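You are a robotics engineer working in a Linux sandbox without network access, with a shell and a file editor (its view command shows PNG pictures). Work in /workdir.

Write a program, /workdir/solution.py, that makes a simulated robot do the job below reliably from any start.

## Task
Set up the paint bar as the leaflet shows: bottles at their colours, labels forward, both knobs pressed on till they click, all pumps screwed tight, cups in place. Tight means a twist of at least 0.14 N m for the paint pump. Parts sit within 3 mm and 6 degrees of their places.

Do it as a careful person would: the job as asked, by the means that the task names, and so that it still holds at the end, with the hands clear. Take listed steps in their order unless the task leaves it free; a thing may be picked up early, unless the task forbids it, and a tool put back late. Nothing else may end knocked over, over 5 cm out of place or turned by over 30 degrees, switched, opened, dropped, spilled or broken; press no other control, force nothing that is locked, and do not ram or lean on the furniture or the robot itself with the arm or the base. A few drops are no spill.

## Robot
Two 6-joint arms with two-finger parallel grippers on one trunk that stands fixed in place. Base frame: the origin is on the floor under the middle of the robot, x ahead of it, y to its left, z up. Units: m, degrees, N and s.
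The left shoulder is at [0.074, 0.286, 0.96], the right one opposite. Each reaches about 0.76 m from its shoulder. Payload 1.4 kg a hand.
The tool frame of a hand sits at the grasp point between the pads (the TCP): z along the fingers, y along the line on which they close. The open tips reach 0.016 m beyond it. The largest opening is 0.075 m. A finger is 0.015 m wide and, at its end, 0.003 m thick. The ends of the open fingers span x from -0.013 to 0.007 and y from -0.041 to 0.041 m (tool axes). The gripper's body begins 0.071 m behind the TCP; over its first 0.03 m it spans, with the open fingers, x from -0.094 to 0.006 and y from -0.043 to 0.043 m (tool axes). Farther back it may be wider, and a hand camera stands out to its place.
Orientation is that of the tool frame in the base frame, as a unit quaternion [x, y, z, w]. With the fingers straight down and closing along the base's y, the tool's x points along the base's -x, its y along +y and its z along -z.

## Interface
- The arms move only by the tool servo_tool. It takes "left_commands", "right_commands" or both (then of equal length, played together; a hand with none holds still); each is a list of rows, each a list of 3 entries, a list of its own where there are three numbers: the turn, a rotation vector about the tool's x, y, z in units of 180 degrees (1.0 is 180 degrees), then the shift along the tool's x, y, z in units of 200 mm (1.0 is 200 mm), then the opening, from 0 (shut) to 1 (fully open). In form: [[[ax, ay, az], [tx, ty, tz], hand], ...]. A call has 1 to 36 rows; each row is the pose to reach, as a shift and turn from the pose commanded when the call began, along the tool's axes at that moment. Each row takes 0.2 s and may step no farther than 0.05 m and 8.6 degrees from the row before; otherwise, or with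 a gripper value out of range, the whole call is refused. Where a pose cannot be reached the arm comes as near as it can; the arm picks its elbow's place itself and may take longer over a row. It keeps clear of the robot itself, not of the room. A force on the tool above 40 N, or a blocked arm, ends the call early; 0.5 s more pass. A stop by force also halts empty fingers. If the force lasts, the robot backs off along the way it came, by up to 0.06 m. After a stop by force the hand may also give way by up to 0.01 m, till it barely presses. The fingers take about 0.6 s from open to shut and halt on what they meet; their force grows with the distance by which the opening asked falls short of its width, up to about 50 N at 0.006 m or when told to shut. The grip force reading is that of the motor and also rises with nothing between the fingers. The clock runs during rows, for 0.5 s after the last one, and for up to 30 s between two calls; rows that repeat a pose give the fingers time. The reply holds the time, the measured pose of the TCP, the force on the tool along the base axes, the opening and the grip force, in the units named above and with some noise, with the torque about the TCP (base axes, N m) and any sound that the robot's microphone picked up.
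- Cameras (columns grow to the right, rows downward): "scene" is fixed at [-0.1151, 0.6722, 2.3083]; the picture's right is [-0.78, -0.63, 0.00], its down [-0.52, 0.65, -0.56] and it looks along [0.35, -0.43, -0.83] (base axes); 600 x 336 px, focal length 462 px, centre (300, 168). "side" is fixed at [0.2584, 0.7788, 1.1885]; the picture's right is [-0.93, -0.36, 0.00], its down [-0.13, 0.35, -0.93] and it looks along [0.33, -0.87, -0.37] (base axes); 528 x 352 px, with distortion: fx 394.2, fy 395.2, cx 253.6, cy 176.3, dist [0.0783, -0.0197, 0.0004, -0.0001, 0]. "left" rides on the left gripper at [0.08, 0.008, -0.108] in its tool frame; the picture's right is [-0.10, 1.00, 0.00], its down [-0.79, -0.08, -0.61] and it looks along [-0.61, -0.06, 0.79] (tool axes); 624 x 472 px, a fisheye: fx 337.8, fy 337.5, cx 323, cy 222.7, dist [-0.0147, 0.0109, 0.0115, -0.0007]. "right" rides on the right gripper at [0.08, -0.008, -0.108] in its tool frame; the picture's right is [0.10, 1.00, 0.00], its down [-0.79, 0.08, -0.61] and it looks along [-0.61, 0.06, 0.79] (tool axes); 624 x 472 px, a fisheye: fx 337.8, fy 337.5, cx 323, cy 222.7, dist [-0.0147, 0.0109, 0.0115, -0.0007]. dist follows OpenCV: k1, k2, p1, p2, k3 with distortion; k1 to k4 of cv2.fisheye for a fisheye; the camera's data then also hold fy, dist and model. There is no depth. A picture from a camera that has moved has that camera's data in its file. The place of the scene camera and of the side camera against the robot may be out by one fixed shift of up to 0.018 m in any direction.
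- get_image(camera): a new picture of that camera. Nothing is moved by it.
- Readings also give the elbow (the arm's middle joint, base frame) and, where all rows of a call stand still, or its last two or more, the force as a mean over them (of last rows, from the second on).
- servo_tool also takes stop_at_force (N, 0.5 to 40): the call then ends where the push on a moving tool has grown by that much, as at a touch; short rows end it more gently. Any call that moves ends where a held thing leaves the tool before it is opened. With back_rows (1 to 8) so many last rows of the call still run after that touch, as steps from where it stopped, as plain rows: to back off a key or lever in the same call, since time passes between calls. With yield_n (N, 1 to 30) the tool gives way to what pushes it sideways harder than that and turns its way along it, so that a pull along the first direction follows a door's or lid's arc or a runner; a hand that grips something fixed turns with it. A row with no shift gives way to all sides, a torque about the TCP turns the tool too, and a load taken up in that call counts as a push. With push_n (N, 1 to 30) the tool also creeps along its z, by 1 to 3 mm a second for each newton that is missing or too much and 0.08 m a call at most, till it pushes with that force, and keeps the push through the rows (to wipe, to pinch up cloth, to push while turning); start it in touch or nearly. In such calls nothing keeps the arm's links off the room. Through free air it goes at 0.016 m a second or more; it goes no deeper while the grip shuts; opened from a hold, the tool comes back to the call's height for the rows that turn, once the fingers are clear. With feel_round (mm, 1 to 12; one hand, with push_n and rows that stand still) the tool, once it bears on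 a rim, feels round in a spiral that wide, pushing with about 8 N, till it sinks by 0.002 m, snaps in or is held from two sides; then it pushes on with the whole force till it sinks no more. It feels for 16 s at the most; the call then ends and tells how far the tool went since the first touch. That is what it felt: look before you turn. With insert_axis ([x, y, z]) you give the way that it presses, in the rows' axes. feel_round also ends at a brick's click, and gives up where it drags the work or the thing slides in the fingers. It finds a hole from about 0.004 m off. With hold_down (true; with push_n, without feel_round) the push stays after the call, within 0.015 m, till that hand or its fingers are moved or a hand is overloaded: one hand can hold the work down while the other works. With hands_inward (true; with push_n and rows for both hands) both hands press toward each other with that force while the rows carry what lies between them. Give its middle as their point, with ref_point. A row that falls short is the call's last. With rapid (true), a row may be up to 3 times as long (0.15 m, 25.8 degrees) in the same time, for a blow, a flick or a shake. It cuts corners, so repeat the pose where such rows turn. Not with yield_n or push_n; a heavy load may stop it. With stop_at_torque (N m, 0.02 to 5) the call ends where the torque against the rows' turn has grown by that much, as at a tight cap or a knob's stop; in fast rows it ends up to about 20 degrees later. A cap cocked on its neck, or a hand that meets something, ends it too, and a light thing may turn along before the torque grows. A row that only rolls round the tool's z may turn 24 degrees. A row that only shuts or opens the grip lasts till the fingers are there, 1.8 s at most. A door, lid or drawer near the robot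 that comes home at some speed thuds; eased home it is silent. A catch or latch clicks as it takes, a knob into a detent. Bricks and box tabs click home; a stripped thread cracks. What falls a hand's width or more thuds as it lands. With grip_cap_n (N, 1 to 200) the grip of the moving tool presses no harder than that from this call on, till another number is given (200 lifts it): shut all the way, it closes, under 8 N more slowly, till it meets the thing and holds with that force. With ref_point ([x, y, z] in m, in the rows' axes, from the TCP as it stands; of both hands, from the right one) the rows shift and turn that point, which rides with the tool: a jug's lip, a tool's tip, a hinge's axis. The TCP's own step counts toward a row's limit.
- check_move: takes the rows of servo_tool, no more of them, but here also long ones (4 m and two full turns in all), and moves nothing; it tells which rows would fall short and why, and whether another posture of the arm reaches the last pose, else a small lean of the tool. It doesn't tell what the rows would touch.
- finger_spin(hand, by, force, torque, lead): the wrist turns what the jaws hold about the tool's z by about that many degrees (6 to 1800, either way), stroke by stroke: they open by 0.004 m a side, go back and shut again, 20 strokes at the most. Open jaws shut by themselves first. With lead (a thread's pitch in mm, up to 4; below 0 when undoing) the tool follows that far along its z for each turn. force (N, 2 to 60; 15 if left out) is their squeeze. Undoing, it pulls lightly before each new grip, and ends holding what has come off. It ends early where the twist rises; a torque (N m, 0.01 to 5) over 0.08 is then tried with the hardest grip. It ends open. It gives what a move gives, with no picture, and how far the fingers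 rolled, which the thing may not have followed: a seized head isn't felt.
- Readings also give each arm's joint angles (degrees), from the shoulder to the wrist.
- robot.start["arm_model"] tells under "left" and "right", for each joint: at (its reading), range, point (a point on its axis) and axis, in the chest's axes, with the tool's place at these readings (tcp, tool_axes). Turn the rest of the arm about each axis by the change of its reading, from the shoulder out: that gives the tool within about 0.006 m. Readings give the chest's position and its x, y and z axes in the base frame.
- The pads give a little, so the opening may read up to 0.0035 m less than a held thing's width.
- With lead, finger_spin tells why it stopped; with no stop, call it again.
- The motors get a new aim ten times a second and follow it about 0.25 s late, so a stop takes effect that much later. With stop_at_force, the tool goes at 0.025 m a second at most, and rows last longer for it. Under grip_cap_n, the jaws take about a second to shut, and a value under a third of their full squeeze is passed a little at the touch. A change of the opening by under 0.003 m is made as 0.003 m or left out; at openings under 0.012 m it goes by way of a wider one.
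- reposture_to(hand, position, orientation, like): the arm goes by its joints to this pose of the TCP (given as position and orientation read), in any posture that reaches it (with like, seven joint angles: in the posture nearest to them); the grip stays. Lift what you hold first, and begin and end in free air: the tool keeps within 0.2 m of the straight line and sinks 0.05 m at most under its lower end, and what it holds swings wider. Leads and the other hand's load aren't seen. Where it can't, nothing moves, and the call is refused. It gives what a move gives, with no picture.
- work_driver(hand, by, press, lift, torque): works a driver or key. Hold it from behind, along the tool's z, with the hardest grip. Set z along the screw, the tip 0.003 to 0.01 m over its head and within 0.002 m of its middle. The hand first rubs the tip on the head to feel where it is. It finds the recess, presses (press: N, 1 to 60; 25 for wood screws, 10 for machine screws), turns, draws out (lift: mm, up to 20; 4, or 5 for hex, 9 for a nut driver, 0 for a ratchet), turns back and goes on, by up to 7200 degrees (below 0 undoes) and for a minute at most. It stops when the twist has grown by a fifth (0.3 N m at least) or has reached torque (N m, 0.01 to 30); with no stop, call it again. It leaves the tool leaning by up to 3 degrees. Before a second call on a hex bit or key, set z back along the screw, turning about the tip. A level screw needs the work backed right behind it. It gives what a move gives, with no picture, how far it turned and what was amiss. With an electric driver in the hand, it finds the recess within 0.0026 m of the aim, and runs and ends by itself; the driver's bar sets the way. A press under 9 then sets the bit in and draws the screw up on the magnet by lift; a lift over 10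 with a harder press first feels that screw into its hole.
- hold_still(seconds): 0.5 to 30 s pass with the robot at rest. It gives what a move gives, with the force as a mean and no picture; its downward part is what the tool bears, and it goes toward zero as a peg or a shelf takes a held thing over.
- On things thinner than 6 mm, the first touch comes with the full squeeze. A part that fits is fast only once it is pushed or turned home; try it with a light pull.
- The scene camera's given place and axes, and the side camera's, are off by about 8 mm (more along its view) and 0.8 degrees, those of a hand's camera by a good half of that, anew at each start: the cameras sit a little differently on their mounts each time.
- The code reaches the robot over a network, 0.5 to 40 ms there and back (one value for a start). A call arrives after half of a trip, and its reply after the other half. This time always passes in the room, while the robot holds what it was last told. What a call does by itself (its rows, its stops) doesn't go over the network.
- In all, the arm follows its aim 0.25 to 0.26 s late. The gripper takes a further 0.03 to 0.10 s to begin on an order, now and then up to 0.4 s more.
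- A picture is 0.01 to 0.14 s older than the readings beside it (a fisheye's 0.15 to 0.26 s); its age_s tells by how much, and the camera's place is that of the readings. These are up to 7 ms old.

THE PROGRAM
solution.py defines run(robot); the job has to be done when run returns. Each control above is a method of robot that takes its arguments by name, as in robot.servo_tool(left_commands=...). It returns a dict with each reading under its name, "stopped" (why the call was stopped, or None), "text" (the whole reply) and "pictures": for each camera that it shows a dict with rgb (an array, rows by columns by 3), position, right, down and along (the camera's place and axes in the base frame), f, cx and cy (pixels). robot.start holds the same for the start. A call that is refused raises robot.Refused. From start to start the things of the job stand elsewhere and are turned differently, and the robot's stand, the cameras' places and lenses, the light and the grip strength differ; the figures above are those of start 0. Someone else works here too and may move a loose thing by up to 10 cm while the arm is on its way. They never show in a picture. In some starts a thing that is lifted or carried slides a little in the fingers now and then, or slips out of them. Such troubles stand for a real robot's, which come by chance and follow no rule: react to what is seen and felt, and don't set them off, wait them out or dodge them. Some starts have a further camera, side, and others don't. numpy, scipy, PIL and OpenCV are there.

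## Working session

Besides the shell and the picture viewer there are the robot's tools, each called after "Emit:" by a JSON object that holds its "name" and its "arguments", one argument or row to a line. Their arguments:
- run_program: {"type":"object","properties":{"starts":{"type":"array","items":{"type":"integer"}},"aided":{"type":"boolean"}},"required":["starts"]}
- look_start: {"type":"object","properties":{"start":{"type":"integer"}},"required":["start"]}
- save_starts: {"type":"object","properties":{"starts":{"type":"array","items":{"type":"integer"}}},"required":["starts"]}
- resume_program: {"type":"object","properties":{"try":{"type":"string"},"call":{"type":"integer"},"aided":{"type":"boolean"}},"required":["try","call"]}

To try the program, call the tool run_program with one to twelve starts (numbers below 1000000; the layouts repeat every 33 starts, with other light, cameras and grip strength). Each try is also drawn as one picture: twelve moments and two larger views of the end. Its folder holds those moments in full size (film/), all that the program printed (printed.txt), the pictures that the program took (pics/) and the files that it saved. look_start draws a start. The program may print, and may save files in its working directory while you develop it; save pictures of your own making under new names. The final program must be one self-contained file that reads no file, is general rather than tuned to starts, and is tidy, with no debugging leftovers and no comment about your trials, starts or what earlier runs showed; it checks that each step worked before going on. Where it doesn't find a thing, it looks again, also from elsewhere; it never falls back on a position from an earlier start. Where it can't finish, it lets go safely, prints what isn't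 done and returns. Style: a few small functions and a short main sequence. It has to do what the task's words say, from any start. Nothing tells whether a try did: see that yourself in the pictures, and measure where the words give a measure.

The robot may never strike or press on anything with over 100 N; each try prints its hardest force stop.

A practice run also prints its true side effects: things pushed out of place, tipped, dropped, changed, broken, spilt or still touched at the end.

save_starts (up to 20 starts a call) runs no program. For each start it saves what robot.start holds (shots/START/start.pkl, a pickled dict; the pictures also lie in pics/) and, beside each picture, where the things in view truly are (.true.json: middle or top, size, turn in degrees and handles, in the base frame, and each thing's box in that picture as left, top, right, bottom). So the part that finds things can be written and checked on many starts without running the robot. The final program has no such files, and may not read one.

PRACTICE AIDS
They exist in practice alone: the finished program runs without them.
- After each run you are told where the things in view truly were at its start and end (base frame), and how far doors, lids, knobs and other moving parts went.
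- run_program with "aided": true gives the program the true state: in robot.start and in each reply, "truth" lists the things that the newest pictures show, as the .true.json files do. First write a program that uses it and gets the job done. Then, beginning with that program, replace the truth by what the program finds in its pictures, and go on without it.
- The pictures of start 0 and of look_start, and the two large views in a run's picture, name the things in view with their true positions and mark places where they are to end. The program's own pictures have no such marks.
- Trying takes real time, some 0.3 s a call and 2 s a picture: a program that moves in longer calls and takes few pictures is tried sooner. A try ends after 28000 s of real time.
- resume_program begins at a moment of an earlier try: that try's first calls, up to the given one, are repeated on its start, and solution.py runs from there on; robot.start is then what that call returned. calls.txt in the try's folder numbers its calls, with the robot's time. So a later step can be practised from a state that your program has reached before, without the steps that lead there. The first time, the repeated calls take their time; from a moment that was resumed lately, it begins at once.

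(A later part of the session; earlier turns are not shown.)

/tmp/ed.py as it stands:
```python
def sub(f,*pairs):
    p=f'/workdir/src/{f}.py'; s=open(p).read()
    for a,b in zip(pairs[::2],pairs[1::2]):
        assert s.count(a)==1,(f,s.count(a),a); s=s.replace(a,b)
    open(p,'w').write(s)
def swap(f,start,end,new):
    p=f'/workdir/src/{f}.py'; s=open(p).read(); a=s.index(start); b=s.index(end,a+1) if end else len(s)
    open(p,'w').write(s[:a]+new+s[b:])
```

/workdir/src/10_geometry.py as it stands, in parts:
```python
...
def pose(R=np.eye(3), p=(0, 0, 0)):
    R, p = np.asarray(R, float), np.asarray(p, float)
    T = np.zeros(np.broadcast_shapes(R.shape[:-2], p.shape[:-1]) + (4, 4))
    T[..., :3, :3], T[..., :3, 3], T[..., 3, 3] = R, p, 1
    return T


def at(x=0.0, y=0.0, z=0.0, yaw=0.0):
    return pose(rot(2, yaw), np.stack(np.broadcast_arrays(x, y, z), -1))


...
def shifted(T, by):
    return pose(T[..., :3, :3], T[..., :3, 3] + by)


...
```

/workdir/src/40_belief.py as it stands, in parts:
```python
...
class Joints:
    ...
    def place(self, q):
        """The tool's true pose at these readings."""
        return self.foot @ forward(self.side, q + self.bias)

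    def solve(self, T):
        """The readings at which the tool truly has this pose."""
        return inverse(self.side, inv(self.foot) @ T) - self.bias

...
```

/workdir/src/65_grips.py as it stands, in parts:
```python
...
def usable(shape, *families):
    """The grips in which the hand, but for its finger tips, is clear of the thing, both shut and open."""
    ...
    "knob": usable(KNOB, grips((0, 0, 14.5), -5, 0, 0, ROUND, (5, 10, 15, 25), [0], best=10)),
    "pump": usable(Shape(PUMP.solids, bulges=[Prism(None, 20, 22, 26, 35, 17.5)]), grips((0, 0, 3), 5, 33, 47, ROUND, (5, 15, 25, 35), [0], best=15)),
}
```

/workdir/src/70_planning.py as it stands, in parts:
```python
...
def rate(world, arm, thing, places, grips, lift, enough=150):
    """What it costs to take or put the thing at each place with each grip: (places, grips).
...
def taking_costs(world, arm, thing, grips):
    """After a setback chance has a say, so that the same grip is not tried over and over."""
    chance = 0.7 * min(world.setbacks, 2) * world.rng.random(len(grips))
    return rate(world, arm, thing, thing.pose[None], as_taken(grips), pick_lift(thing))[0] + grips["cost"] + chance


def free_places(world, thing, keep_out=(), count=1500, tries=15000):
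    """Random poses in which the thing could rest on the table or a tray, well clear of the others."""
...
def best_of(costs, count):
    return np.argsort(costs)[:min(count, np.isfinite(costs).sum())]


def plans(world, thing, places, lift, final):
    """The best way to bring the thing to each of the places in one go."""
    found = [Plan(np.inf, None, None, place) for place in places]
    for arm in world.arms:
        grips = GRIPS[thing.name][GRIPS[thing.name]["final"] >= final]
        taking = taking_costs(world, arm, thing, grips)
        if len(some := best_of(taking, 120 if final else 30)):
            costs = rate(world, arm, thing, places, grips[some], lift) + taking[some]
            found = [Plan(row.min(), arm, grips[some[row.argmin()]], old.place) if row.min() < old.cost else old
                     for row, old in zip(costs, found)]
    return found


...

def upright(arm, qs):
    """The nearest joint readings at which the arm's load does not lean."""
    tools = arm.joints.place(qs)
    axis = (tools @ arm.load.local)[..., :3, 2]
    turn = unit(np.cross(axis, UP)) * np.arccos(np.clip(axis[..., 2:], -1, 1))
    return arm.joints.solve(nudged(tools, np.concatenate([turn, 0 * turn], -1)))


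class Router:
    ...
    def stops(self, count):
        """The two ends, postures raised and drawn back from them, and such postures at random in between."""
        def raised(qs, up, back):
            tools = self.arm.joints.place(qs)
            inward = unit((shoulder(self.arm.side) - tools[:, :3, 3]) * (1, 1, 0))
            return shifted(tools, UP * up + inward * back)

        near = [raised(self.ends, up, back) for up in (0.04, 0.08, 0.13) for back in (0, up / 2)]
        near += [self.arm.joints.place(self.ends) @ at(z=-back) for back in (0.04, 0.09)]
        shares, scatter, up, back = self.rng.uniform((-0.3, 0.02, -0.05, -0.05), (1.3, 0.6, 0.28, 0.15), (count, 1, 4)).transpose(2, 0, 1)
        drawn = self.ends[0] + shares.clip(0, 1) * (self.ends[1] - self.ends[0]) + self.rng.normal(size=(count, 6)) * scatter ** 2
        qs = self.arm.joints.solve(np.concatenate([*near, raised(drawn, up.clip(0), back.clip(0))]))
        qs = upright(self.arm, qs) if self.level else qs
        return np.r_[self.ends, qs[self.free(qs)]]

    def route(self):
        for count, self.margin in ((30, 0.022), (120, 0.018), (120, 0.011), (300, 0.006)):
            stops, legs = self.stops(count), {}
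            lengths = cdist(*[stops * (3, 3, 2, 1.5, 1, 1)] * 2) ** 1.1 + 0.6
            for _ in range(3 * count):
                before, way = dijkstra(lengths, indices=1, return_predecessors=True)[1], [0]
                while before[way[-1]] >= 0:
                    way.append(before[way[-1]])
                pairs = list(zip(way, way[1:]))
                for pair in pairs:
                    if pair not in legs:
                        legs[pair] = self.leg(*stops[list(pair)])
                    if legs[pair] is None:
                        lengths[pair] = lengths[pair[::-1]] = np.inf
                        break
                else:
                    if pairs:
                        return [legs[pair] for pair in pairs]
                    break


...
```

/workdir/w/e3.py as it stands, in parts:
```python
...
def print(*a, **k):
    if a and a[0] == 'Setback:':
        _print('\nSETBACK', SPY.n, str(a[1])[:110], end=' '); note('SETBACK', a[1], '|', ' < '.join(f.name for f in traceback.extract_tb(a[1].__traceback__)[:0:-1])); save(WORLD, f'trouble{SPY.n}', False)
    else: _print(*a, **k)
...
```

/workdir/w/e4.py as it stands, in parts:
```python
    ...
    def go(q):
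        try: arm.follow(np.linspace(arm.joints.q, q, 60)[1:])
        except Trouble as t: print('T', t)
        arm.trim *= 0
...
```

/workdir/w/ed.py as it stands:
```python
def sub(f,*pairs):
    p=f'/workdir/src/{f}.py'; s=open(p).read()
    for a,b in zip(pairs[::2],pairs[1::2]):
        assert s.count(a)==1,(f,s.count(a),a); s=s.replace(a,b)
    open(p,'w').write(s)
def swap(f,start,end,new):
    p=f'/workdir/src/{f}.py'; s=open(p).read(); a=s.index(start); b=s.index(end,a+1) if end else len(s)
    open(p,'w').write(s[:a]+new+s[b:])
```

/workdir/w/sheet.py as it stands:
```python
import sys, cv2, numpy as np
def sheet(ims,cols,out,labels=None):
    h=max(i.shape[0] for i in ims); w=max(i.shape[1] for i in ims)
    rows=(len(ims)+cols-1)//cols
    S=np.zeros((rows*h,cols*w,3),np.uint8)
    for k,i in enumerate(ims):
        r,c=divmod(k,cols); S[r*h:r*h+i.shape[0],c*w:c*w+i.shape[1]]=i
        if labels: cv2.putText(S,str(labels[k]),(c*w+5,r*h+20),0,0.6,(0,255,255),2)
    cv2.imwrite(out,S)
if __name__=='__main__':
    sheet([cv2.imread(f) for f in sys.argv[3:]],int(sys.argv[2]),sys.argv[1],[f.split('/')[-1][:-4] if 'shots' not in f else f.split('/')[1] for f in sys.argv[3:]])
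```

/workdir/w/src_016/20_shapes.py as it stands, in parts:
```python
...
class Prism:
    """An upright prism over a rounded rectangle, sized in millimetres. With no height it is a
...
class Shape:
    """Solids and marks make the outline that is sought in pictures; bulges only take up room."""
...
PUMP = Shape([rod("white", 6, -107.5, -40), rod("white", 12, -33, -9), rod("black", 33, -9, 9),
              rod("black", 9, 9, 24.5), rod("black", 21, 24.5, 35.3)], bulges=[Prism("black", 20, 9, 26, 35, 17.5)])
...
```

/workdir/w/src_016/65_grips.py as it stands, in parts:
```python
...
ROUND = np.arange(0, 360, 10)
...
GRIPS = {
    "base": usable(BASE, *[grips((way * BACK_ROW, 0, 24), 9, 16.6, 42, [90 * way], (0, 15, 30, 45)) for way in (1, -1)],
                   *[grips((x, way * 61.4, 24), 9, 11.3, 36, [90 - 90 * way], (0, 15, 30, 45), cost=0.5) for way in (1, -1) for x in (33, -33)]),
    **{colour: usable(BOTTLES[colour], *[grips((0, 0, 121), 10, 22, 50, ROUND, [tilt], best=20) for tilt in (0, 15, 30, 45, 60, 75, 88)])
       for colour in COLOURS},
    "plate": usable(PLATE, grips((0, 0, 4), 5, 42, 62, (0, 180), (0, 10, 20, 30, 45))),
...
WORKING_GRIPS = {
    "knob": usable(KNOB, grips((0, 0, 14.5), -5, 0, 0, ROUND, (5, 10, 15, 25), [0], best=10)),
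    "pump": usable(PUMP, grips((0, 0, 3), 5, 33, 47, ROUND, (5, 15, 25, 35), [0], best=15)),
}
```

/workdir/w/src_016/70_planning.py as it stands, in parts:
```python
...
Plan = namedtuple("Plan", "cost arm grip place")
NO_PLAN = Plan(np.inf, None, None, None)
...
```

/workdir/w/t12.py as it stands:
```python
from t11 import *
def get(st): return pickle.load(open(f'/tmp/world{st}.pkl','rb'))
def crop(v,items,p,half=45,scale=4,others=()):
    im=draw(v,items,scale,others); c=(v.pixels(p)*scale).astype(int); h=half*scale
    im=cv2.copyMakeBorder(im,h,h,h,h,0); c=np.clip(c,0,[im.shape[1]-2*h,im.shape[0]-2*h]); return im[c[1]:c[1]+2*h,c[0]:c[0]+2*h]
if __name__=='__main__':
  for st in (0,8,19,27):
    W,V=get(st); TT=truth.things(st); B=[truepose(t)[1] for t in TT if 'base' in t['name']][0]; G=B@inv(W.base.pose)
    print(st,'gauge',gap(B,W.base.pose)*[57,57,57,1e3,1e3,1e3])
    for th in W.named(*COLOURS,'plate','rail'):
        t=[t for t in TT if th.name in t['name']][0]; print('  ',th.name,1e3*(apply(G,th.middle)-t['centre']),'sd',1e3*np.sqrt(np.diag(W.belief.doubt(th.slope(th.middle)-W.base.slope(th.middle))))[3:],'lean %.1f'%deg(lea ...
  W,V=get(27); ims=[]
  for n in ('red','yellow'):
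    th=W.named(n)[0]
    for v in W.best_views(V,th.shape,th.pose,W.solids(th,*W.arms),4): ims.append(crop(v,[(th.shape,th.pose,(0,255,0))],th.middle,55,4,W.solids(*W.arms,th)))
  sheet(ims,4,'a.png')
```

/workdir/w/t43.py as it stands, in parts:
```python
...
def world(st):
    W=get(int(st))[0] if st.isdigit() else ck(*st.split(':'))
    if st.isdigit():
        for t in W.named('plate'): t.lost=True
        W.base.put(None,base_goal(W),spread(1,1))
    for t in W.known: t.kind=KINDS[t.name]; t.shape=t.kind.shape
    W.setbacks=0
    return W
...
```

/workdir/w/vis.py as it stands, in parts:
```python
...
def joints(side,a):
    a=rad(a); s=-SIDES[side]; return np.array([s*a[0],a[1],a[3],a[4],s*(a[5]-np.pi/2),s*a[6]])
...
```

```bash
cd /workdir/w; python - <<'E'
from ed import *
swap('70_planning','def plans(','def upright','''def assorted(world, costs, count):
    """So many of the cheaper choices, but not all alike."""
    return best_of(costs + np.where(costs > np.sort(costs)[:count // 3].max(), world.rng.uniform(0, 2.5, len(costs)), 0), count)


def plans(world, thing, places, lift, final):
    """The best way to bring the thing to each of the places in one go."""
    found = [Plan(np.inf, None, None, place) for place in places]
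    for arm in world.arms:
        grips = GRIPS[thing.name][GRIPS[thing.name]["final"] >= final]
        taking = taking_costs(world, arm, thing, grips)
        if len(some := assorted(world, taking, 150 if final else 45)):
            costs = rate(world, arm, thing, places, grips[some], lift) + taking[some]
            found = [Plan(row.min(), arm, grips[some[row.argmin()]], old.place) if row.min() < old.cost else old
                     for row, old in zip(costs, found)]
    return found


def prospects(world, thing, places, seats, lift):
    """What it would cost to seat the thing from each of the places. A poor place counts by how like a good one it is."""
    onward, grips = np.full(len(places), 20.0), GRIPS[thing.name][GRIPS[thing.name]["final"]]
    for arm in world.arms:
        putting = rate(world, arm, thing, seats[::1 + len(seats) // 12], grips, lift, 1500).min(0) + grips["cost"]
        if len(some := assorted(world, putting, 300)) > 2:
            onward = np.minimum(onward, np.sort(rate(world, arm, thing, places, grips[some], 0.03) + putting[some], 1)[:, 2])
    poses = (places[:, :3] * (1, 0, 3, 10)).reshape(len(places), -1)
    return np.minimum(onward, (onward + 6 + cdist(poses, poses)).min(1))


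def plan_move(world, thing, seats, lift, fair):
    """The best way to bring the thing to one of its seats or, if that costs more than is fair, to a place from
    which it can get there. Tells also whether it is the former."""
    direct = min(plans(world, thing, seats, lift, True), key=lambda plan: plan.cost)
    if direct.cost < fair:
        return direct, True
    steps = sorted(plans(world, thing, free_places(world, thing), 0.03, False), key=lambda plan: plan.cost > 7 + 99 * (not plan.arm))
    steps = steps[:240] + steps[240:][-80:]
    if not any(plan.arm for plan in steps):
        return direct, True
    totals = prospects(world, thing, np.array([plan.place for plan in steps]), seats, lift) + [0.5 * plan.cost for plan in steps]
    return (direct, True) if direct.cost < totals.min() + 1 else (steps[totals.argmin()], False)


def plan_stroke(world, thing, grips, way, lift):
    """The grip with which the thing can be moved farthest along a way from where it is, and that part of the way."""
    best = NO_PLAN
    for arm in world.arms:
        some = grips[assorted(world, rate(world, arm, thing, thing.pose[None], grips, lift)[0] + grips["cost"], 60)]
        shut = some.copy()
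        shut["opening"] = some["width"]
        ending, passing = (rate(world, arm, thing, way, each, 0.01, np.inf) for each in (some, shut))
        passing[1:][abs(np.diff(arm.joints.solve(way[:, None] @ some["pose"]), axis=0)).max(-1) > 0.4] = np.inf
        fits = np.logical_and.accumulate(passing < 4) & (ending < 4)
        costs = np.where(fits, np.arange(len(way))[::-1, None] + some["cost"] + ending + ending[0], np.inf)[1:]
        if costs.size and costs.min() < best.cost:
            last, grip = np.unravel_index(costs.argmin(), costs.shape)
            best = Plan(costs.min(), arm, some[grip], way[:last + 2])
    return best


''')
sub('70_planning','key=lambda plan: plan.cost > 7 + 99 * (not plan.arm))','key=lambda plan: (not plan.arm, plan.cost > 7))',
'''        near += [self.arm.joints.place(self.ends) @ at(z=-back) for back in (0.04, 0.09)]
''','''        near += [self.arm.joints.place(self.ends) @ at(z=-back) for back in (0.04, 0.09)]
        near += [shifted(raised(self.ends, 0.015, 0), aside) for aside in self.rng.normal(size=(count // 12, 3)) * (0.06, 0.06, 0)]
''',
'''        for count, self.margin in ((30, 0.022), (120, 0.018), (120, 0.011), (300, 0.006)):''','''        for count, self.margin, power in ((30, 0.022, 1.1), (120, 0.018, 1.4), (180, 0.011, 2), (360, 0.006, 2)):''',
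'** 1.1 + 0.6','** power + 0.6','range(3 * count)','range(4 * count)')
sub('65_grips','grips((0, 0, 3), 5, 33, 47, ROUND, (5, 15, 25, 35), [0], best=15)),','''
                   grips((0, 0, 3), 5, 33, 45, ROUND, (5, 15, 25, 35), [0], best=15),
                   grips((-2, 0, 30), 4, 21, 34, (-20, -10, 0, 10, 20, 160, 170, 180, 190, 200), (5, 15, 25, 35), [0], best=15, cost=9)),''',
'''usable(Shape(PUMP.solids, bulges=[Prism(None, 20, 22, 26, 35, 17.5)]), \n''','''usable(Shape(PUMP.solids, bulges=[Prism(None, 12, 18, 26, 35, 21.5)]),\n''')
E
python -c "
from vis import *
G=WORKING_GRIPS['pump']; print(len(G),(G['width']<0.03).sum())"
(timeout 550 python dry.py 3 16:4:survey 1 > /tmp/o1 2>&1) & timeout 550 python dry.py 19 13 22; wait; cat /tmp/o1
```

```text
86 38
19 ra:l2.0/t15/w6 ba:r2.0/t14/w16 wh:l1.9/t45/w22 ye:l1.5/t30/w22 re:l1.7/t44/w22 bl:l1.9/t45/w22 pl:r1.9/t20/w42 kn:r1.7/t40/w18 kn:l0.9/t15/w0 kn:r3.5/t30/w29 kn:r2.5/t39/w18 kn:r0.8/t10/w0 pu:r3.3/t32/w33 pu:l2.8/t40/w33 (l110) (l150) (l150) (r140) (r150) pu:r3.4/t41/w12 pu:l3.9/t41/w33 (r210) (r160) (r200) (r160) pu:r3.9/t11/w6 pu:r2.9/t20/w33 (r210) (r200) (r170) (r170) pu:r4.6/t29/w6 pu:l5.5/t9/w6 pu:l3.3/t13/w33 (r160) (r200) (r160) (r200) ra:l3.3/t29/w6 cu:l2.5/t45/w38 cu:l2.3/t45/w38 cu:l2.2/t30/w38 cu:l2.1/t30/w38 | sim 1514 s, 785 calls, cpu 63
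13 ba:l1.5/t0/w16 wh:l1.8/t45/w22 ye:l1.9/t29/w22 re:l3.9/t59/w22 bl:l1.9/t29/w22 pl:l2.9/t30/w42 kn:r3.5/t9/w29 kn:r4.8/t20/w18 kn:l0.8/t10/w0 kn:r13.2/t49/w18 kn:l1.3/t39/w18 kn:l0.9/t15/w0 pu:l2.4/t60/w33 (l140) (l210) (l150) (l210) pu:r2.9/t18/w21 pu:r2.4/t20/w33 (l230) (l210) (l160) (l200) pu:r3.4/t29/w6 pu:r3.0/t10/w33 (l230) (l200) (l160) (l200) pu:r12.7/t58/w6 pu:r2.6/t40/w33 (l210) (l200) (l160) (l200) ra:l3.7/t29/w6 cu:l1.8/t30/w38 cu:l2.3/t46/w38 cu:l2.5/t14/w38 cu:l2.6/t30/w38 | sim 1481 s, 747 calls, cpu 50
22 ba:r2.0/t29/w16 wh:l3.6/t60/w22 ye:l1.6/t29/w22 re:l1.7/t44/w22 bl:l1.9/t45/w22 pl:r1.7/t19/w42 kn:r1.9/t31/w18 kn:l0.9/t15/w0 kn:r2.2/t37/w18 kn:r0.8/t10/w0 pu:r2.8/t40/w33 pu:r3.0/t20/w33 (r150) (r150) (r150) (l130) (l150) pu:r3.3/t11/w18 pu:r3.0/t13/w33 (r150) (r200) (r160) (r200) pu:r4.1/t39/w6 pu:r3.3/t20/w33 (r150) (r200) (r160) (r200) pu:r6.4/t56/w6 pu:r2.3/t50/w33 (r110) (r160) (r200) (r160) (r200) ra:l3.0/t45/w32 cu:l2.6/t46/w38 cu:l2.0/t45/w38 cu:l2.1/t30/w38 cu:l2.1/t45/w38 | sim 1394 s, 735 calls, cpu 45
3 ra:r3.1/t29/w6 ba:r2.8/t29/w11 wh:l2.2/t59/w22 wh:l1.5/t29/w22 ye:l1.5/t30/w22 re:l3.2/t75/w22 re:l1.7/t44/w22 bl:l2.4/t59/w22 pl:r2.1/t20/w42 kn:r12.2/t39/w18 kn:l0.9/t25/w0 kn:r12.0/t36/w18 kn:l4.0/t0/w18 kn:r0.9/t15/w0 pu:r3.2/t45/w33 pu:r3.2/t13/w33 (r110) (l100) (l130) (r110) (l120) (l130) pu:r2.3/t19/w33 THE RIGHT ARM FINDS NO FREE WAY travel<insert<install pu:r5.0/t29/w6 pu:r3.0/t20/w33 (r70) (r100) (r50) (r10) (r100) (r60) (r10) (r10) (r30) (r100) (r20) (r20) (r20) (r100) pu:r8.3/t52/w6 pu:l3.3/t14/w33 (r190) (r200) (r160) (r200) ra:r3.4/t29/w6 cu:l2.6/t46/w38 cu:l2.1/t46/w38 cu:l2.0/t45/w38 cu:l2.0/t45/w38 | sim 1499 s, 823 calls, cpu 74
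16:4:survey ba:l2.7/t29/w16 wh:l1.7/t44/w22 ye:l1.4/t30/w22 re:l2.3/t60/w22 re:l1.4/t30/w22 bl:l1.5/t29/w22 pl:r2.2/t19/w42 kn:l2.7/t48/w18 kn:l0.8/t15/w0 kn:r3.6/t6/w18 kn:r4.9/t10/w29 kn:r2.9/t19/w18 kn:r0.8/t15/w0 pu:r4.3/t17/w12 pu:l2.7/t40/w33 (l140) (l200) (l160) (l200) pu:r3.5/t21/w6 pu:r2.4/t10/w33 (l230) (l210) (l160) (l200) pu:r3.2/t41/w12 pu:r3.5/t13/w33 (r140) (r150) (r150) (l140) (l140) pu:r8.5/t58/w6 pu:r4.1/t19/w33 (r180) (r200) (r160) (r200) ra:l3.7/t45/w32 cu:l2.1/t30/w38 cu:l2.3/t46/w38 cu:l2.2/t29/w38 cu:l2.4/t14/w38 | sim 1546 s, 785 calls, cpu 55
1 ra:l1.3/t2/w46 ba:r1.7/t29/w16 wh:l1.6/t30/w22 ye:l1.4/t30/w22 re:l1.5/t29/w22 bl:l1.8/t30/w22 pl:r2.2/t9/w42 kn:r2.5/t42/w18 kn:l0.8/t15/w0 kn:r4.4/t41/w29 kn:l3.4/t10/w18 kn:r0.8/t10/w0 pu:r2.7/t9/w33 (l220) (l220) (l150) (l220) pu:r3.2/t18/w18 pu:r2.3/t10/w33 (l150) (r150) (r150) (l110) (l150) pu:r2.7/t19/w33 (r160) (r200) (r160) (r200) pu:r4.8/t29/w33 (r210) (r200) (r160) (r200) ra:l3.3/t29/w6 cu:l2.3/t45/w38 cu:l2.2/t30/w38 cu:l2.2/t30/w38 cu:l2.4/t15/w38 | sim 1398 s, 714 calls, cpu 37
```

```bash
cd /workdir && ls && cat w/build.py && cat w/e3.py && wc -l src/* && free -m && ls runs | tail -20
```

```text
pics
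runs
shots
solution.py
src
start0
w
import glob
def source(upto='99'): return ''.join(open(f).read() for f in sorted(glob.glob('/workdir/src/*.py')) if f.split('/')[-1][:2]<=upto)
if __name__=='__main__':
    import sys
    s=source()
    if sys.argv[1]!='final': s='''__name__ = 'sol'
import sys
class _M:
    def __getattr__(s, n):
        if n not in globals(): raise AttributeError(n)
        return globals()[n]
sys.modules['sol'] = _M()
'''+s+open('/workdir/w/h.py').read()+open(sys.argv[1]).read()
    compile(s,'solution.py','exec'); open('/workdir/solution.py','w').write(s)
_take = take
def take(world, plan, thing):
    note('take', thing.name, plan.arm.side, 'cost %.1f tilt %.0f w %.0f' % (plan.cost, deg(np.arccos(-(thing.pose @ plan.grip['pose'])[2, 2])), 1e3 * plan.grip['width']), 'signs', thing.signs[:4]); _take(world, plan, thing); note('width %.1f' % (1e3 * plan.arm.width), true_of(world, thing))
_print = print
def print(*a, **k):
    if a and a[0] == 'Setback:':
        _print('\nSETBACK', SPY.n, str(a[1])[:110], end=' '); note('SETBACK', a[1], '|', ' < '.join(f.name for f in traceback.extract_tb(a[1].__traceback__)[:0:-1])); save(WORLD, f'trouble{SPY.n}', False)
    else: _print(*a, **k)
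_survey = survey
def survey(world):
    _survey(world); m = [(n, k.number - len(world.named(n))) for n, k in KINDS.items() if len(world.named(n)) < k.number]; note('missing', m)
    if m: print('missing', m, end=' ')
def run(robot):
    global WORLD
    WORLD = world = begin(robot); ok = True
    if not world.things:
        ok = persist(world, survey); save(world, 'survey')
    for k, seat in enumerate(SEATS):
        if is_done(world, seat): continue
        if not ok or not (ok := persist(world, install, seat)): break
        note('done', true_of(world, occupant(world, seat))); save(world, f'{seat.name}{k}')
    persist(world, free_hands); save(world, 'end')
    print('\nundone', [seat.name for seat in SEATS if not is_done(world, seat)], 'cpu %.0f' % time.process_time())
    12 src/00_head.py
   151 src/10_geometry.py
    39 src/15_paints.py
   163 src/20_shapes.py
    82 src/22_body.py
    31 src/25_kinds.py
   135 src/30_views.py
   116 src/40_belief.py
   105 src/50_finding.py
   178 src/55_arm.py
   239 src/60_world.py
    64 src/65_grips.py
    17 src/68_seats.py
   239 src/70_planning.py
    84 src/75_looking.py
   342 src/80_handling.py
    79 src/90_main.py
  2076 total
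               total        used        free      shared  buff/cache   available
Mem:            3984         283        3780          13          88        3700
Swap:              0           0           0
010_start13
010_start22
011_start0
011_start13
011_start22
012_start13
012_start22
013_start0
013_start13
013_start22
014_start11
014_start17
014_start4
015_start11
015_start17
015_start4
016_start11
016_start17
016_start4
017_start4
```

```bash
cd /workdir && cat w/h.py && cat src/90_main.py && cat src/80_handling.py && df -h . | tail -1 && du -sh runs/016_start11
```

```text
# ---- dev harness
import os, pickle, time, sys, traceback
np.set_printoptions(suppress=True, linewidth=170, precision=1)
for _v in list(globals().values()):
    if isinstance(_v, type) and _v.__module__ == '<run_path>': _v.__module__ = 'sol'
START = int(os.getcwd().split('start')[-1].split('_')[0])
class Spy:
    def __init__(s, robot, n=0): s.r, s.start, s.n, s.t, s.truth, s.f = robot, robot.start, n, robot.start.get('t', 0), robot.start.get('truth', []), open('log.txt', 'w')
    def __getattr__(s, name):
        if name == 'Refused': return s.r.Refused
        def call(**k):
            r = getattr(s.r, name)(**k); s.n += 1; s.t = r.get('t', s.t); s.last = r
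            if r.get('truth'): s.truth = r['truth']
            side = 'left' if 'left_commands' in k or k.get('hand') == 'left' else 'right'
            if name == 'servo_tool': FR.append((side, k[side + '_commands'], read_tool(r, side), r.get('stopped'), r[side + '_contact_force'], r[side + '_ft_torque'], dict(CTX)))
            if name == 'get_image': s.f.write(f"{s.n} pic {k['camera']}\n")
            else:
                extra = ' '.join(l for l in r['text'].split('\n') if l and not l.startswith(('left', 'right', 'chest', 't:', 'truth', '{', ' ', 'stopped')))[:400]
                s.f.write(f"{s.n} t={s.t:.1f} {name[:6]} {side[0]} rows={len(k.get(side + '_commands', []))} {({a: b for a, b in k.items() if 'commands' not in a}) or ''} p={1e3 * np.array(r[side + '_position'])} F={r[side + '_contact_force']} M={r[side + '_ft_torque']} w={1e3 * r[side + '_width']:.1f} {(r.get('stopped') or '')[:70]} {extra}\n")
            s.f.flush(); return r
        return call
def say(*a):
    print(*a); SPY.f.write('## ' + ' '.join(map(str, a)) + '\n')
def note(*a): SPY.f.write('#  ' + ' '.join(map(str, a)) + '\n')
def save(world, tag, loud=True):
    for a in world.arms: a.robot = None
    pickle.dump((world, SPY.n), open(f'ck_{tag}.pkl', 'wb'))
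    for a in world.arms: a.robot = SPY
    pickle.dump(FR, open('fr.pkl', 'wb')); note(f'[{tag}] call {SPY.n} t={SPY.t:.0f} cpu={time.process_time():.0f}')
    if loud: print(f'{tag[:2]}{SPY.n}', end=' ')
def begin(robot):
    """A fresh world, or the one saved at the moment that is resumed (named in /workdir/w/resume.txt)."""
    global SPY
    if robot.start.get('t', 0) < 1:
        SPY = Spy(robot); FR.append({s: read_tool(robot.start, s) for s in SIDES}); return World(SPY)
    class U(pickle.Unpickler):
        def find_class(s, m, n): return globals()[n] if n in globals() and not m.startswith(('numpy', 'scipy')) else super().find_class(m, n)
    world, n = U(open(dict(l.split() for l in open('/workdir/w/resume.txt'))[str(START)], 'rb')).load(); SPY = Spy(robot, n)
    for a in world.arms: a.robot = SPY
    for t in world.known: t.kind = KINDS[t.name]; t.shape = t.kind.shape
    return world
def true_of(world, thing):
    """The truth entry nearest to a thing, and the belief's error against the base (mm, base axes)."""
    B = [t for t in SPY.truth if 'base' in t['name']]
    m = [t for t in SPY.truth if thing.name in t['name'] and (thing.name != 'cup' or 'rail' not in t['name'])]
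    if not B or not m: return None
    TB = at(*B[0]['centre'][:2], B[0]['foot_top_z'][0], rad(B[0]['yaw'])); mine = apply(inv(world.base.pose), thing.middle)
    t = min(m, key=lambda t: norm(apply(inv(TB), np.array(t['centre'])) - mine)); c = apply(inv(TB), np.array(t['centre']))
    return f"{thing.name} true {1e3 * c} yaw {wrap(t['yaw'] - B[0]['yaw'], 360):.0f} tilt {t['tilt']} z {t['foot_top_z']} | mine {1e3 * mine} yaw {deg(heading(inv(world.base.pose) @ thing.pose)):.1f} tilt {deg(lean(thing.pose)):.1f}"
_match, _look, FOUND = World.match, World.look, []
def _m(self, view, thing, slips=(0,)):
    global VIEW; VIEW = view; before = thing.pose; f = _match(self, view, thing, slips); FOUND.append((thing, f, before)); return f
def _l(self, arm, *things):
    FOUND.clear(); state = pickle.dumps([(t.name, t.pose, self.belief.doubt(t.slope(t.pose[:3, 3]) - arm.camera.slope(t.pose[:3, 3]))) for t in self.things]); r = _look(self, arm, *things); v = VIEW
    pickle.dump((v.rgb, v.free, v.dist, v.focal, v.middle, v.table, v.camera, [(t.name, t.pose) for t in self.things], state, [(b.centres, b.radii) for b, _ in v.screens], arm.pose, arm.width), open(f'v_{SPY.n}.pkl', 'wb'))
    note('look', SPY.n, arm.side[0], ' '.join('%s %.2f/%d%s(%.0f)' % (t.name[:3], f.support, f.count, '' if t.proved_by(f) else '!', 1e3 * norm(gap(b, f.pose)[3:])) for t, f, b in FOUND if f.count and (t in things or t.missed or t.parent)))
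    return r
World.match, World.look = _m, _l
_follow, FR, CTX = Arm.follow, [], {}
def _f(self, path, pace=0.04, push=None, spot=None):
    CTX.update(load=self.load and (self.load.name, self.load.local), push=push, aim=path[-1]); n = SPY.n
    try: _follow(self, path, pace, push, spot)
    finally:
        CTX.clear(); g = gap(forward(self.side, path[-1]), forward(self.side, self.joints.q))
        if SPY.n > n: SPY.f.seek(SPY.f.tell() - 1); SPY.f.write(f" err={1e3 * g[3:]} {deg(norm(g[:3])):.1f} {'' if push is None else 'P%s' % push}\n")
Arm.follow = _f
# ---------------------------------------------------------------- when something has gone wrong

def draw_clear(world, arm):
    """Raises the load straight up till it is free of the other things."""
    thing = arm.load
    raised = shifted(thing.pose, np.outer(np.arange(0, 0.13, 0.01), UP))
    free = clearance(world.solids(thing, *world.arms), apply(raised, thing.shape.skin)).min(1) > 0.005
    arm.glide(raised[free.argmax()] @ inv(thing.local), 0.01)


def lay_aside(world, arm):
    """Frees a hand: what it holds goes to the handiest free place."""
    thing = arm.load
    world.look(arm, thing)
    if arm.width < 0.002:
        thing.lost = True
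        return let_go(arm, WIDEST / 2)
    draw_clear(world, arm)
    grip = np.array([(inv(thing.local), arm.width, min(arm.width + 0.016, WIDEST), 0, False, 0)], GRIP)
    places = free_places(world, thing)
    costs = rate(world, arm, thing, places, grip, 0.03)[:, 0]
    if not np.isfinite(costs).any():
        raise Trouble(f"there is no room for the {thing.name}")
    set_down(world, arm, places[costs.argmin()], grip["opening"][0])
    thing.orient()


def free_hands(world):
    for arm in sorted(world.arms, key=lambda arm: bool(arm.load)):
        if arm.load:
            lay_aside(world, arm)
        park(world, arm)


def persist(world, step, *arguments):
    """Does a step. After a setback it frees the hands, looks the table over and tries again. Tells whether it was done."""
    for world.setbacks in range(7):
        try:
            if world.setbacks:
                free_hands(world)
                survey(world)
            step(world, *arguments)
            return True
        except Trouble as trouble:
            print("Setback:", trouble)
    return False


# ---------------------------------------------------------------- the job

def occupant(world, seat):
    """The thing that sits in the seat, if any."""
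    return next((thing for thing in world.named(seat.name)
                 if thing.parent is world.base and norm((thing.local - seat.poses[0])[:2, 3]) < 0.02), None)


def is_done(world, seat):
    thing = occupant(world, seat)
    return bool(thing) and (thing.fast or seat.name not in FASTEN)


def install(world, seat):
    if not any(thing.parent is world.base for thing in world.things):
        place_base(world)
    if not occupant(world, seat):
        insert(world, fetch(world, handiest(world, seat.name), seat), seat)
    if not is_done(world, seat):
        FASTEN[seat.name](world, occupant(world, seat))


def run(robot):
    world = World(robot)
    if persist(world, survey):
        for seat in SEATS:
            if not persist(world, install, seat):
                break
    persist(world, free_hands)
    undone = [seat.name for seat in SEATS if not is_done(world, seat)]
    print("Not done: " + ", ".join(undone) if undone else "The paint bar is set up.")
# ---------------------------------------------------------------- taking and putting

SQUEEZE = {"cup": 5, "pump": 30}


def reach_for(world, plan, thing):
    """Brings the open fingers round the thing, guided by the hand's camera."""
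    arm, planned, grip = plan.arm, thing.pose, as_taken(plan.grip)["pose"]
    park(world, world.other(arm))
    arm.grip(plan.grip["opening"])
    travel(world, arm, arm.joints.solve(planned @ grip @ BACK_OFF))
    for back_off, tries in ((0.02, 2), (0.0, 6)):
        world.look(arm, *filter(None, (thing.parent, thing)))
        if thing.missed or norm(gap(planned, thing.pose)[3:]) > 0.015:
            raise Trouble(f"the {thing.name} is not where it was")
        arm.settle(thing.pose @ grip @ at(z=-back_off), 0.0016, tries)
    if arm.miss(thing.pose @ grip) > 0.0045:
        arm.back_off()
        raise Trouble(f"the fingers do not get round the {thing.name}")


def shut(plan, thing, force):
    plan.arm.grip(0, force)
    if not -0.005 < plan.arm.width - plan.grip["width"] < 0.004:
        let_go(plan.arm, plan.grip["opening"])
        raise Trouble(f"the fingers missed the {thing.name}")


def close_on(plan, thing):
    """Shuts the fingers; the thing then rides on the hand."""
    arm = plan.arm
    shut(plan, thing, SQUEEZE.get(thing.name, 200))
    held = at(yaw=plan.grip["skew"]) @ inv(arm.pose) @ thing.pose
    centred = at(y=-(held @ plan.grip["pose"])[1, 3]) @ held
    thing.put(arm.joints, arm.pose @ centred, thing.play(2 + 8 * abs(plan.grip["skew"])) + spread(1, 1))
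    arm.load = thing


def let_go(arm, opening):
    thing, arm.load = arm.load, None
    if thing:
        thing.put(None, thing.pose, thing.play(2))
    arm.grip(opening)
    arm.back_off()


def take(world, plan, thing):
    reach_for(world, plan, thing)
    lift = pick_lift(thing)
    close_on(plan, thing)
    plan.arm.glide(shifted(plan.arm.pose, UP * lift))
    world.look(plan.arm, thing)


def set_down(world, arm, place, opening):
    thing = arm.load
    travel(world, arm, arm.joints.solve(shifted(place, UP * 0.03) @ inv(thing.local)))
    world.look(arm, thing)
    arm.glide(shifted(place, UP * 0.005) @ inv(thing.local))
    arm.glide(place @ inv(thing.local), 0.006, -UP * (thing.kind.weight + 0.5))
    let_go(arm, opening)
    thing.signs /= max(thing.signs.max(), 1)
    world.look(arm, thing)


def handiest(world, name):
    """The loose thing of this kind that is easiest to take."""
    loose = [thing for thing in world.named(name) if not thing.parent]
    if not loose:
        raise Trouble(f"no {name} is to be seen")
    return min(loose, key=lambda thing: min(taking_costs(world, arm, thing, GRIPS[name]).min() for arm in world.arms))


def fetch(world, thing, seat):
    """Takes the thing with a grip that can seat it, laying it down on the way if need be. Gives the plan."""
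    for fair in (7, 8, 10, 14, 30):
        if len(thing.doubtful_faces) or thing.name in ("knob", "pump"):
            examine(world, thing)
        plan, final = plan_move(world, thing, world.base.pose @ seat.poses, seat.mouths[0].rim + HOVER, fair)
        if not plan.arm:
            raise Trouble(f"there is no way to take the {thing.name}")
        place = inv(world.base.pose) @ plan.place
        take(world, plan, thing)
        if final:
            return plan._replace(place=place)
        set_down(world, plan.arm, plan.place, plan.grip["opening"])
    raise Trouble(f"there is no way to seat the {thing.name}")


# ---------------------------------------------------------------- seating

HOVER = 0.012


def over(world, arm, place, height, beside=(0, 0)):
    """The tool's pose that holds the load this high over its place on the base."""
    return world.base.pose @ shifted(place, (*beside, height)) @ inv(arm.load.local)


def height_over(world, thing, place):
    """How far the thing is over its place, where it is farthest."""
    return (apply(inv(world.base.pose) @ thing.pose, thing.shape.skin) - apply(place, thing.shape.skin))[:, 2].max()


def sits(world, thing, place):
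    beside = norm((inv(world.base.pose) @ thing.pose - place)[:2, 3])
    return not thing.missed and beside < 0.007 and abs(height_over(world, thing, place) + 0.003) < 0.0072


def line_up(world, arm, place, height):
    """Holds the load this high over its place, as both cameras see it."""
    thing, seen = arm.load, []
    world.belief.loosen(thing, thing.play(1.5))
    world.belief.loosen(world.base, world.base.play(0.7))
    for _ in range(3):
        arm.settle(over(world, arm, place, height), 0.002, 2)
        for eye in (arm, world.other(arm)):
            seen += world.look(eye, world.base, thing)
        if thing not in seen or not any(world.base in (each, each.parent) for each in seen):
            raise Trouble(f"the {thing.name} is not to be seen over its seat")
        step = gap(arm.pose, over(world, arm, place, height))
        if norm(step[3:]) + 0.1 * norm(step[:3]) < 0.004:
            break
    if thing.name in FACES and thing.signs.max() > thing.signs[0] + 0.5:
        raise Trouble(f"the {thing.name} is the wrong way round")


def sunk(world, arm, spot, rim):
    """How far a spot of the tool is under a height of the base."""
    return rim - apply(inv(world.base.pose) @ arm.pose, spot)[2]


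def hook_in(world, arm, place, mouth, draw):
    """Tips the load so that one corner dips into the seat, and draws it into the seat's corner, twisting a little."""
    corner, way = place[:3, 3] + mouth.foot, np.sign(mouth.foot[:2])
    spot, push = apply(arm.load.local @ inv(place), corner), world.base.pose[:3, :3] @ (*way * draw, -1)

    def tipped(twist):
        turn = Rotation.from_rotvec([-0.002 / mouth.foot[1], 0.002 / mouth.foot[0], twist * 0.0008 / mouth.foot[0]])
        return at(*corner) @ pose(turn.as_matrix()) @ at(*-corner) @ place

    arm.settle(over(world, arm, tipped(0), mouth.rim + 0.003, -0.0025 * way), 0.0013, 3, spot)
    arm.glide(over(world, arm, tipped(0), mouth.rim - 0.005, -0.0025 * way), 0.004, -UP, spot)
    for twist in (0, 1, -1, 2, -2):
        arm.glide(over(world, arm, tipped(twist), max(mouth.rim - 0.007, 0)), 0.004, push, spot)
        note('hook', twist, 1e3 * (apply(inv(world.base.pose) @ arm.pose, spot) - corner))
        if sunk(world, arm, spot, corner[2] + mouth.rim) > min(0.0065, mouth.rim / 2):
            arm.glide(over(world, arm, place, 0), 0.004, push - UP * arm.load.kind.weight, spot)
            return True
    return False


# Where to try beside the spot at which a mouth is seen, in units of its play.
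PECKS = np.array([(0, 0)] + [ring * rot(2, angle)[:2, 0] for ring in (1, 2) for angle in rad([0, 180, 90, 270]) + rad(45) * ring])


def peck_in(world, arm, place, mouth):
    """Dips the load's foot into the mouth; where it lands on the rim, it tries beside."""
    spot = apply(arm.load.local, mouth.foot)
    for beside in mouth.play * PECKS:
        arm.settle(over(world, arm, place, mouth.rim + 0.003, beside), mouth.play / 2, 4, spot)
        arm.glide(over(world, arm, place, mouth.rim - 0.007, beside), 0.004, -0.5 * UP, spot)
        depth = sunk(world, arm, spot, apply(place, mouth.foot)[2] + mouth.rim)
        note('peck', 1e3 * beside, 'sunk %.1f' % (1e3 * depth))
        if depth > 0.004:
            return True
        arm.glide(over(world, arm, place, mouth.rim + 0.004, beside))
    return False


def lower_in(world, arm, place, seat):
    """Lowers the load into its seat. Tells whether it is seen to sit there."""
    thing = arm.load
    for mouth in seat.mouths:
        if mouth is not seat.mouths[0]:
            arm.glide(over(world, arm, place, mouth.rim + 0.007), 0.01)
        line_up(world, arm, place, mouth.rim + 0.007)
        if not (hook_in(world, arm, place, mouth, seat.draw) if seat.draw else peck_in(world, arm, place, mouth)):
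            return False
    arm.glide(over(world, arm, place, 0), 0.006, -UP * (thing.kind.weight + 1))
    for eye in (arm, world.other(arm)):
        world.look(eye, world.base, thing)
    note('sits', '%.1f' % (1e3 * height_over(world, thing, place)), true_of(world, thing))
    return sits(world, thing, place)


def insert(world, plan, seat):
    """Brings the load over its seat and puts it in, under the other hand's eye."""
    arm, place, thing, clear, eyes = plan.arm, plan.place, plan.arm.load, seat.mouths[0].rim + HOVER, []
    travel(world, arm, arm.joints.solve(over(world, arm, place, clear)))
    for _ in range(3):
        low, points = over(world, arm, place, 0), apply(thing.pose, thing.shape.skin)
        eyes.append(watch(world, arm, points[points[:, 2] < points[:, 2].min() + 0.055], np.array([low, low @ BACK_OFF]), eyes))
        if lower_in(world, arm, place, seat):
            let_go(arm, plan.grip["opening"])
            world.look(world.other(arm), world.base, thing)
            note('sits', '%.1f' % (1e3 * height_over(world, thing, place)))
            if not sits(world, thing, place):
                break
            return thing.put(world.base, world.base.pose @ place, spread((0.3, 0.3, 1), 0.6))
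        arm.glide(over(world, arm, place, clear))
    raise Trouble(f"the {thing.name} does not sit in its seat")


# ---------------------------------------------------------------- making fast

TIGHT = 0.22
PITCH = 0.003


def press_on(world, knob):
    """Presses on the knob with the shut fingers, harder and harder, till it clicks."""
    grips = WORKING_GRIPS["knob"]
    rated = [(arm, taking_costs(world, arm, knob, grips)) for arm in world.arms]
    plan = min((Plan(costs.min(), arm, grips[costs.argmin()], None) for arm, costs in rated), key=lambda plan: plan.cost)
    if plan.cost == np.inf:
        raise Trouble("there is no way to press the knob")
    arm, tip = plan.arm, np.array([0, 0, 0.016])
    reach_for(world, plan, knob)
    arm.heard.clear()
    arm.glide(shifted(arm.pose, -0.005 * UP), 0.004, -2 * UP, tip)
    touch = arm.pose
    for force in (8, 14, 20, 25, 30, 34, 37):
        arm.glide(pose(touch[:3, :3], arm.pose[:3, 3]), 0.008, -force * UP, tip)
        note('press', force, 1e3 * (arm.pose - touch)[:3, 3], arm.force, arm.heard[-1])
        knob.fast = any("snap" in sound or "click" in sound for sound in arm.heard)
        if knob.fast or norm(gap(touch, arm.pose)[3:]) > 0.02:
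            break
    arm.glide(touch, 0.02, 0 * UP)
    arm.back_off()
    world.belief.loosen(world.base, world.base.play(1.5))
    if not knob.fast:
        raise Trouble("the knob does not click")


def turn_once(world, pump):
    """Turns the pump's collar for one stroke, or till it is tight. The grip is so light that it slips before the thread is harmed."""
    plan = plan_stroke(world, pump, WORKING_GRIPS["pump"], pump.pose @ at(yaw=-rad(np.arange(0, 241, 10))), 0.045)
    if not plan.arm:
        raise Trouble("there is no way to turn the pump")
    arm, hard = plan.arm, 0
    reach_for(world, plan, pump)
    shut(plan, pump, 18)
    tool, axis = arm.pose, at(*pump.pose[:3, 3])
    note('stroke', arm.side, len(plan.place), 'w %.1f' % (1e3 * arm.width), arm.reply[arm.side + '_grasp_force'], true_of(world, pump))
    for angles in np.array_split(rad(np.arange(5, 10 * len(plan.place) - 9, 5)), (len(plan.place) + 1) // 3):
        screw = at(z=-PITCH * angles / (2 * np.pi), yaw=-angles)
        arm.follow(arm.joints.solve(axis @ screw @ inv(axis) @ tool), 0.02, -2 * UP)
        twists = [arm.twist(axis[:3, 3])]
        while len(twists) < 3 and twists[0] > TIGHT - 0.08:
            arm.pause()
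            twists.append(arm.twist(axis[:3, 3]))
        note('turned %.0f' % deg(angles[-1]), 'twist', np.round(twists, 2).tolist(), arm.force, arm.heard[-1])
        hard = hard + 1 if np.mean(twists) > TIGHT else 0
        if not hard:
            step = angles[-1] - angles[0] + rad(5)
            pump.local = pump.local @ at(z=-PITCH * step / (2 * np.pi), yaw=-step)
        if hard == 2 or hard and np.mean(twists) > TIGHT + 0.06:
            pump.fast = True
            break
    arm.glide(arm.pose, 0.02, 0 * UP)
    let_go(arm, plan.grip["opening"])
    world.belief.loosen(world.base, world.base.play(1))


def screw_on(world, pump):
    for _ in range(14):
        pump.orient()
        pump.signs *= 0.5 / max(pump.signs.max(), 0.5)
        turn_once(world, pump)
        if pump.fast:
            return
    raise Trouble("the pump does not get tight")


FASTEN = {"knob": press_on, "pump": screw_on}


# ---------------------------------------------------------------- the base

CARRY = 0.028


def base_goal(world):
    """Near the robot, midway between the trays, with its front towards the robot."""
    trays = [tray.pose[1, 3] for tray in world.named("left tray", "right tray")]
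    return at(max(world.edge + 0.085, 0.40), np.mean(trays) if len(trays) == 2 else world.base.pose[1, 3], TABLE, -np.pi / 2)


def base_way(start, goal, turn):
    """The poses of the base as it is drawn to the goal's place and then turned by this angle, just off the table."""
    shift = (goal - start)[:3, 3] * (1, 1, 0)
    drawn = shifted(start, np.linspace(0 * shift, shift, int(100 * norm(shift)) + 2) + UP * CARRY)
    return np.r_[drawn, drawn[-1] @ at(yaw=np.linspace(0, turn, int(12 * abs(turn)) + 2)[1:])]


def clear_site(world):
    """Lays aside the parts that are where the base is to stand."""
    site = [(BASE, base_goal(world))]
    for thing in world.named(*PARTS):
        if not thing.parent and clearance(site, apply(thing.pose, thing.shape.skin)).min() < 0.012:
            plan = min(plans(world, thing, free_places(world, thing, site), 0.03, False), key=lambda plan: plan.cost, default=NO_PLAN)
            if not plan.arm:
                raise Trouble(f"there is no room for the {thing.name}")
            take(world, plan, thing)
            set_down(world, plan.arm, plan.place, plan.grip["opening"])


def carry_base(world, plan):
    arm, base = plan.arm, world.base
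    reach_for(world, plan, base)
    close_on(plan, base)
    tools = plan.place @ inv(base.local)
    try:
        arm.settle(tools[0], 0.003, 2)
        arm.follow(arm.joints.solve(tools), 0.02)
    finally:
        if arm.width > 0.002:
            down = shifted(arm.pose, UP * (tools[0, 2, 3] - CARRY - arm.pose[2, 3]))
            arm.glide(down, 0.008, 0 * UP)
            arm.glide(down, 0.008, -UP * base.kind.weight)
        let_go(arm, plan.grip["opening"])
        base.put(None, at(*base.pose[:2, 3], TABLE, heading(base.pose)), base.play(4))
    world.look(arm, base)


def place_base(world):
    """Sets the empty base where both arms can work on it."""
    base = world.base
    for _ in range(8):
        goal = base_goal(world)
        turn = wrap(heading(goal) - heading(base.pose))
        if norm((goal - base.pose)[:2, 3]) < 0.02 and abs(turn) < rad(7):
            return
        clear_site(world)
        ways = [base_way(base.pose, goal, each) for each in (turn, turn - np.sign(turn) * 2 * np.pi)]
        plan = min((plan_stroke(world, base, GRIPS["base"], way, CARRY) for way in ways), key=lambda plan: plan.cost)
        if not plan.arm:
            raise Trouble("the base is out of reach")
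        carry_base(world, plan)


/dev/vda        252G  5.4G   76G   7% /
453M	runs/016_start11
```

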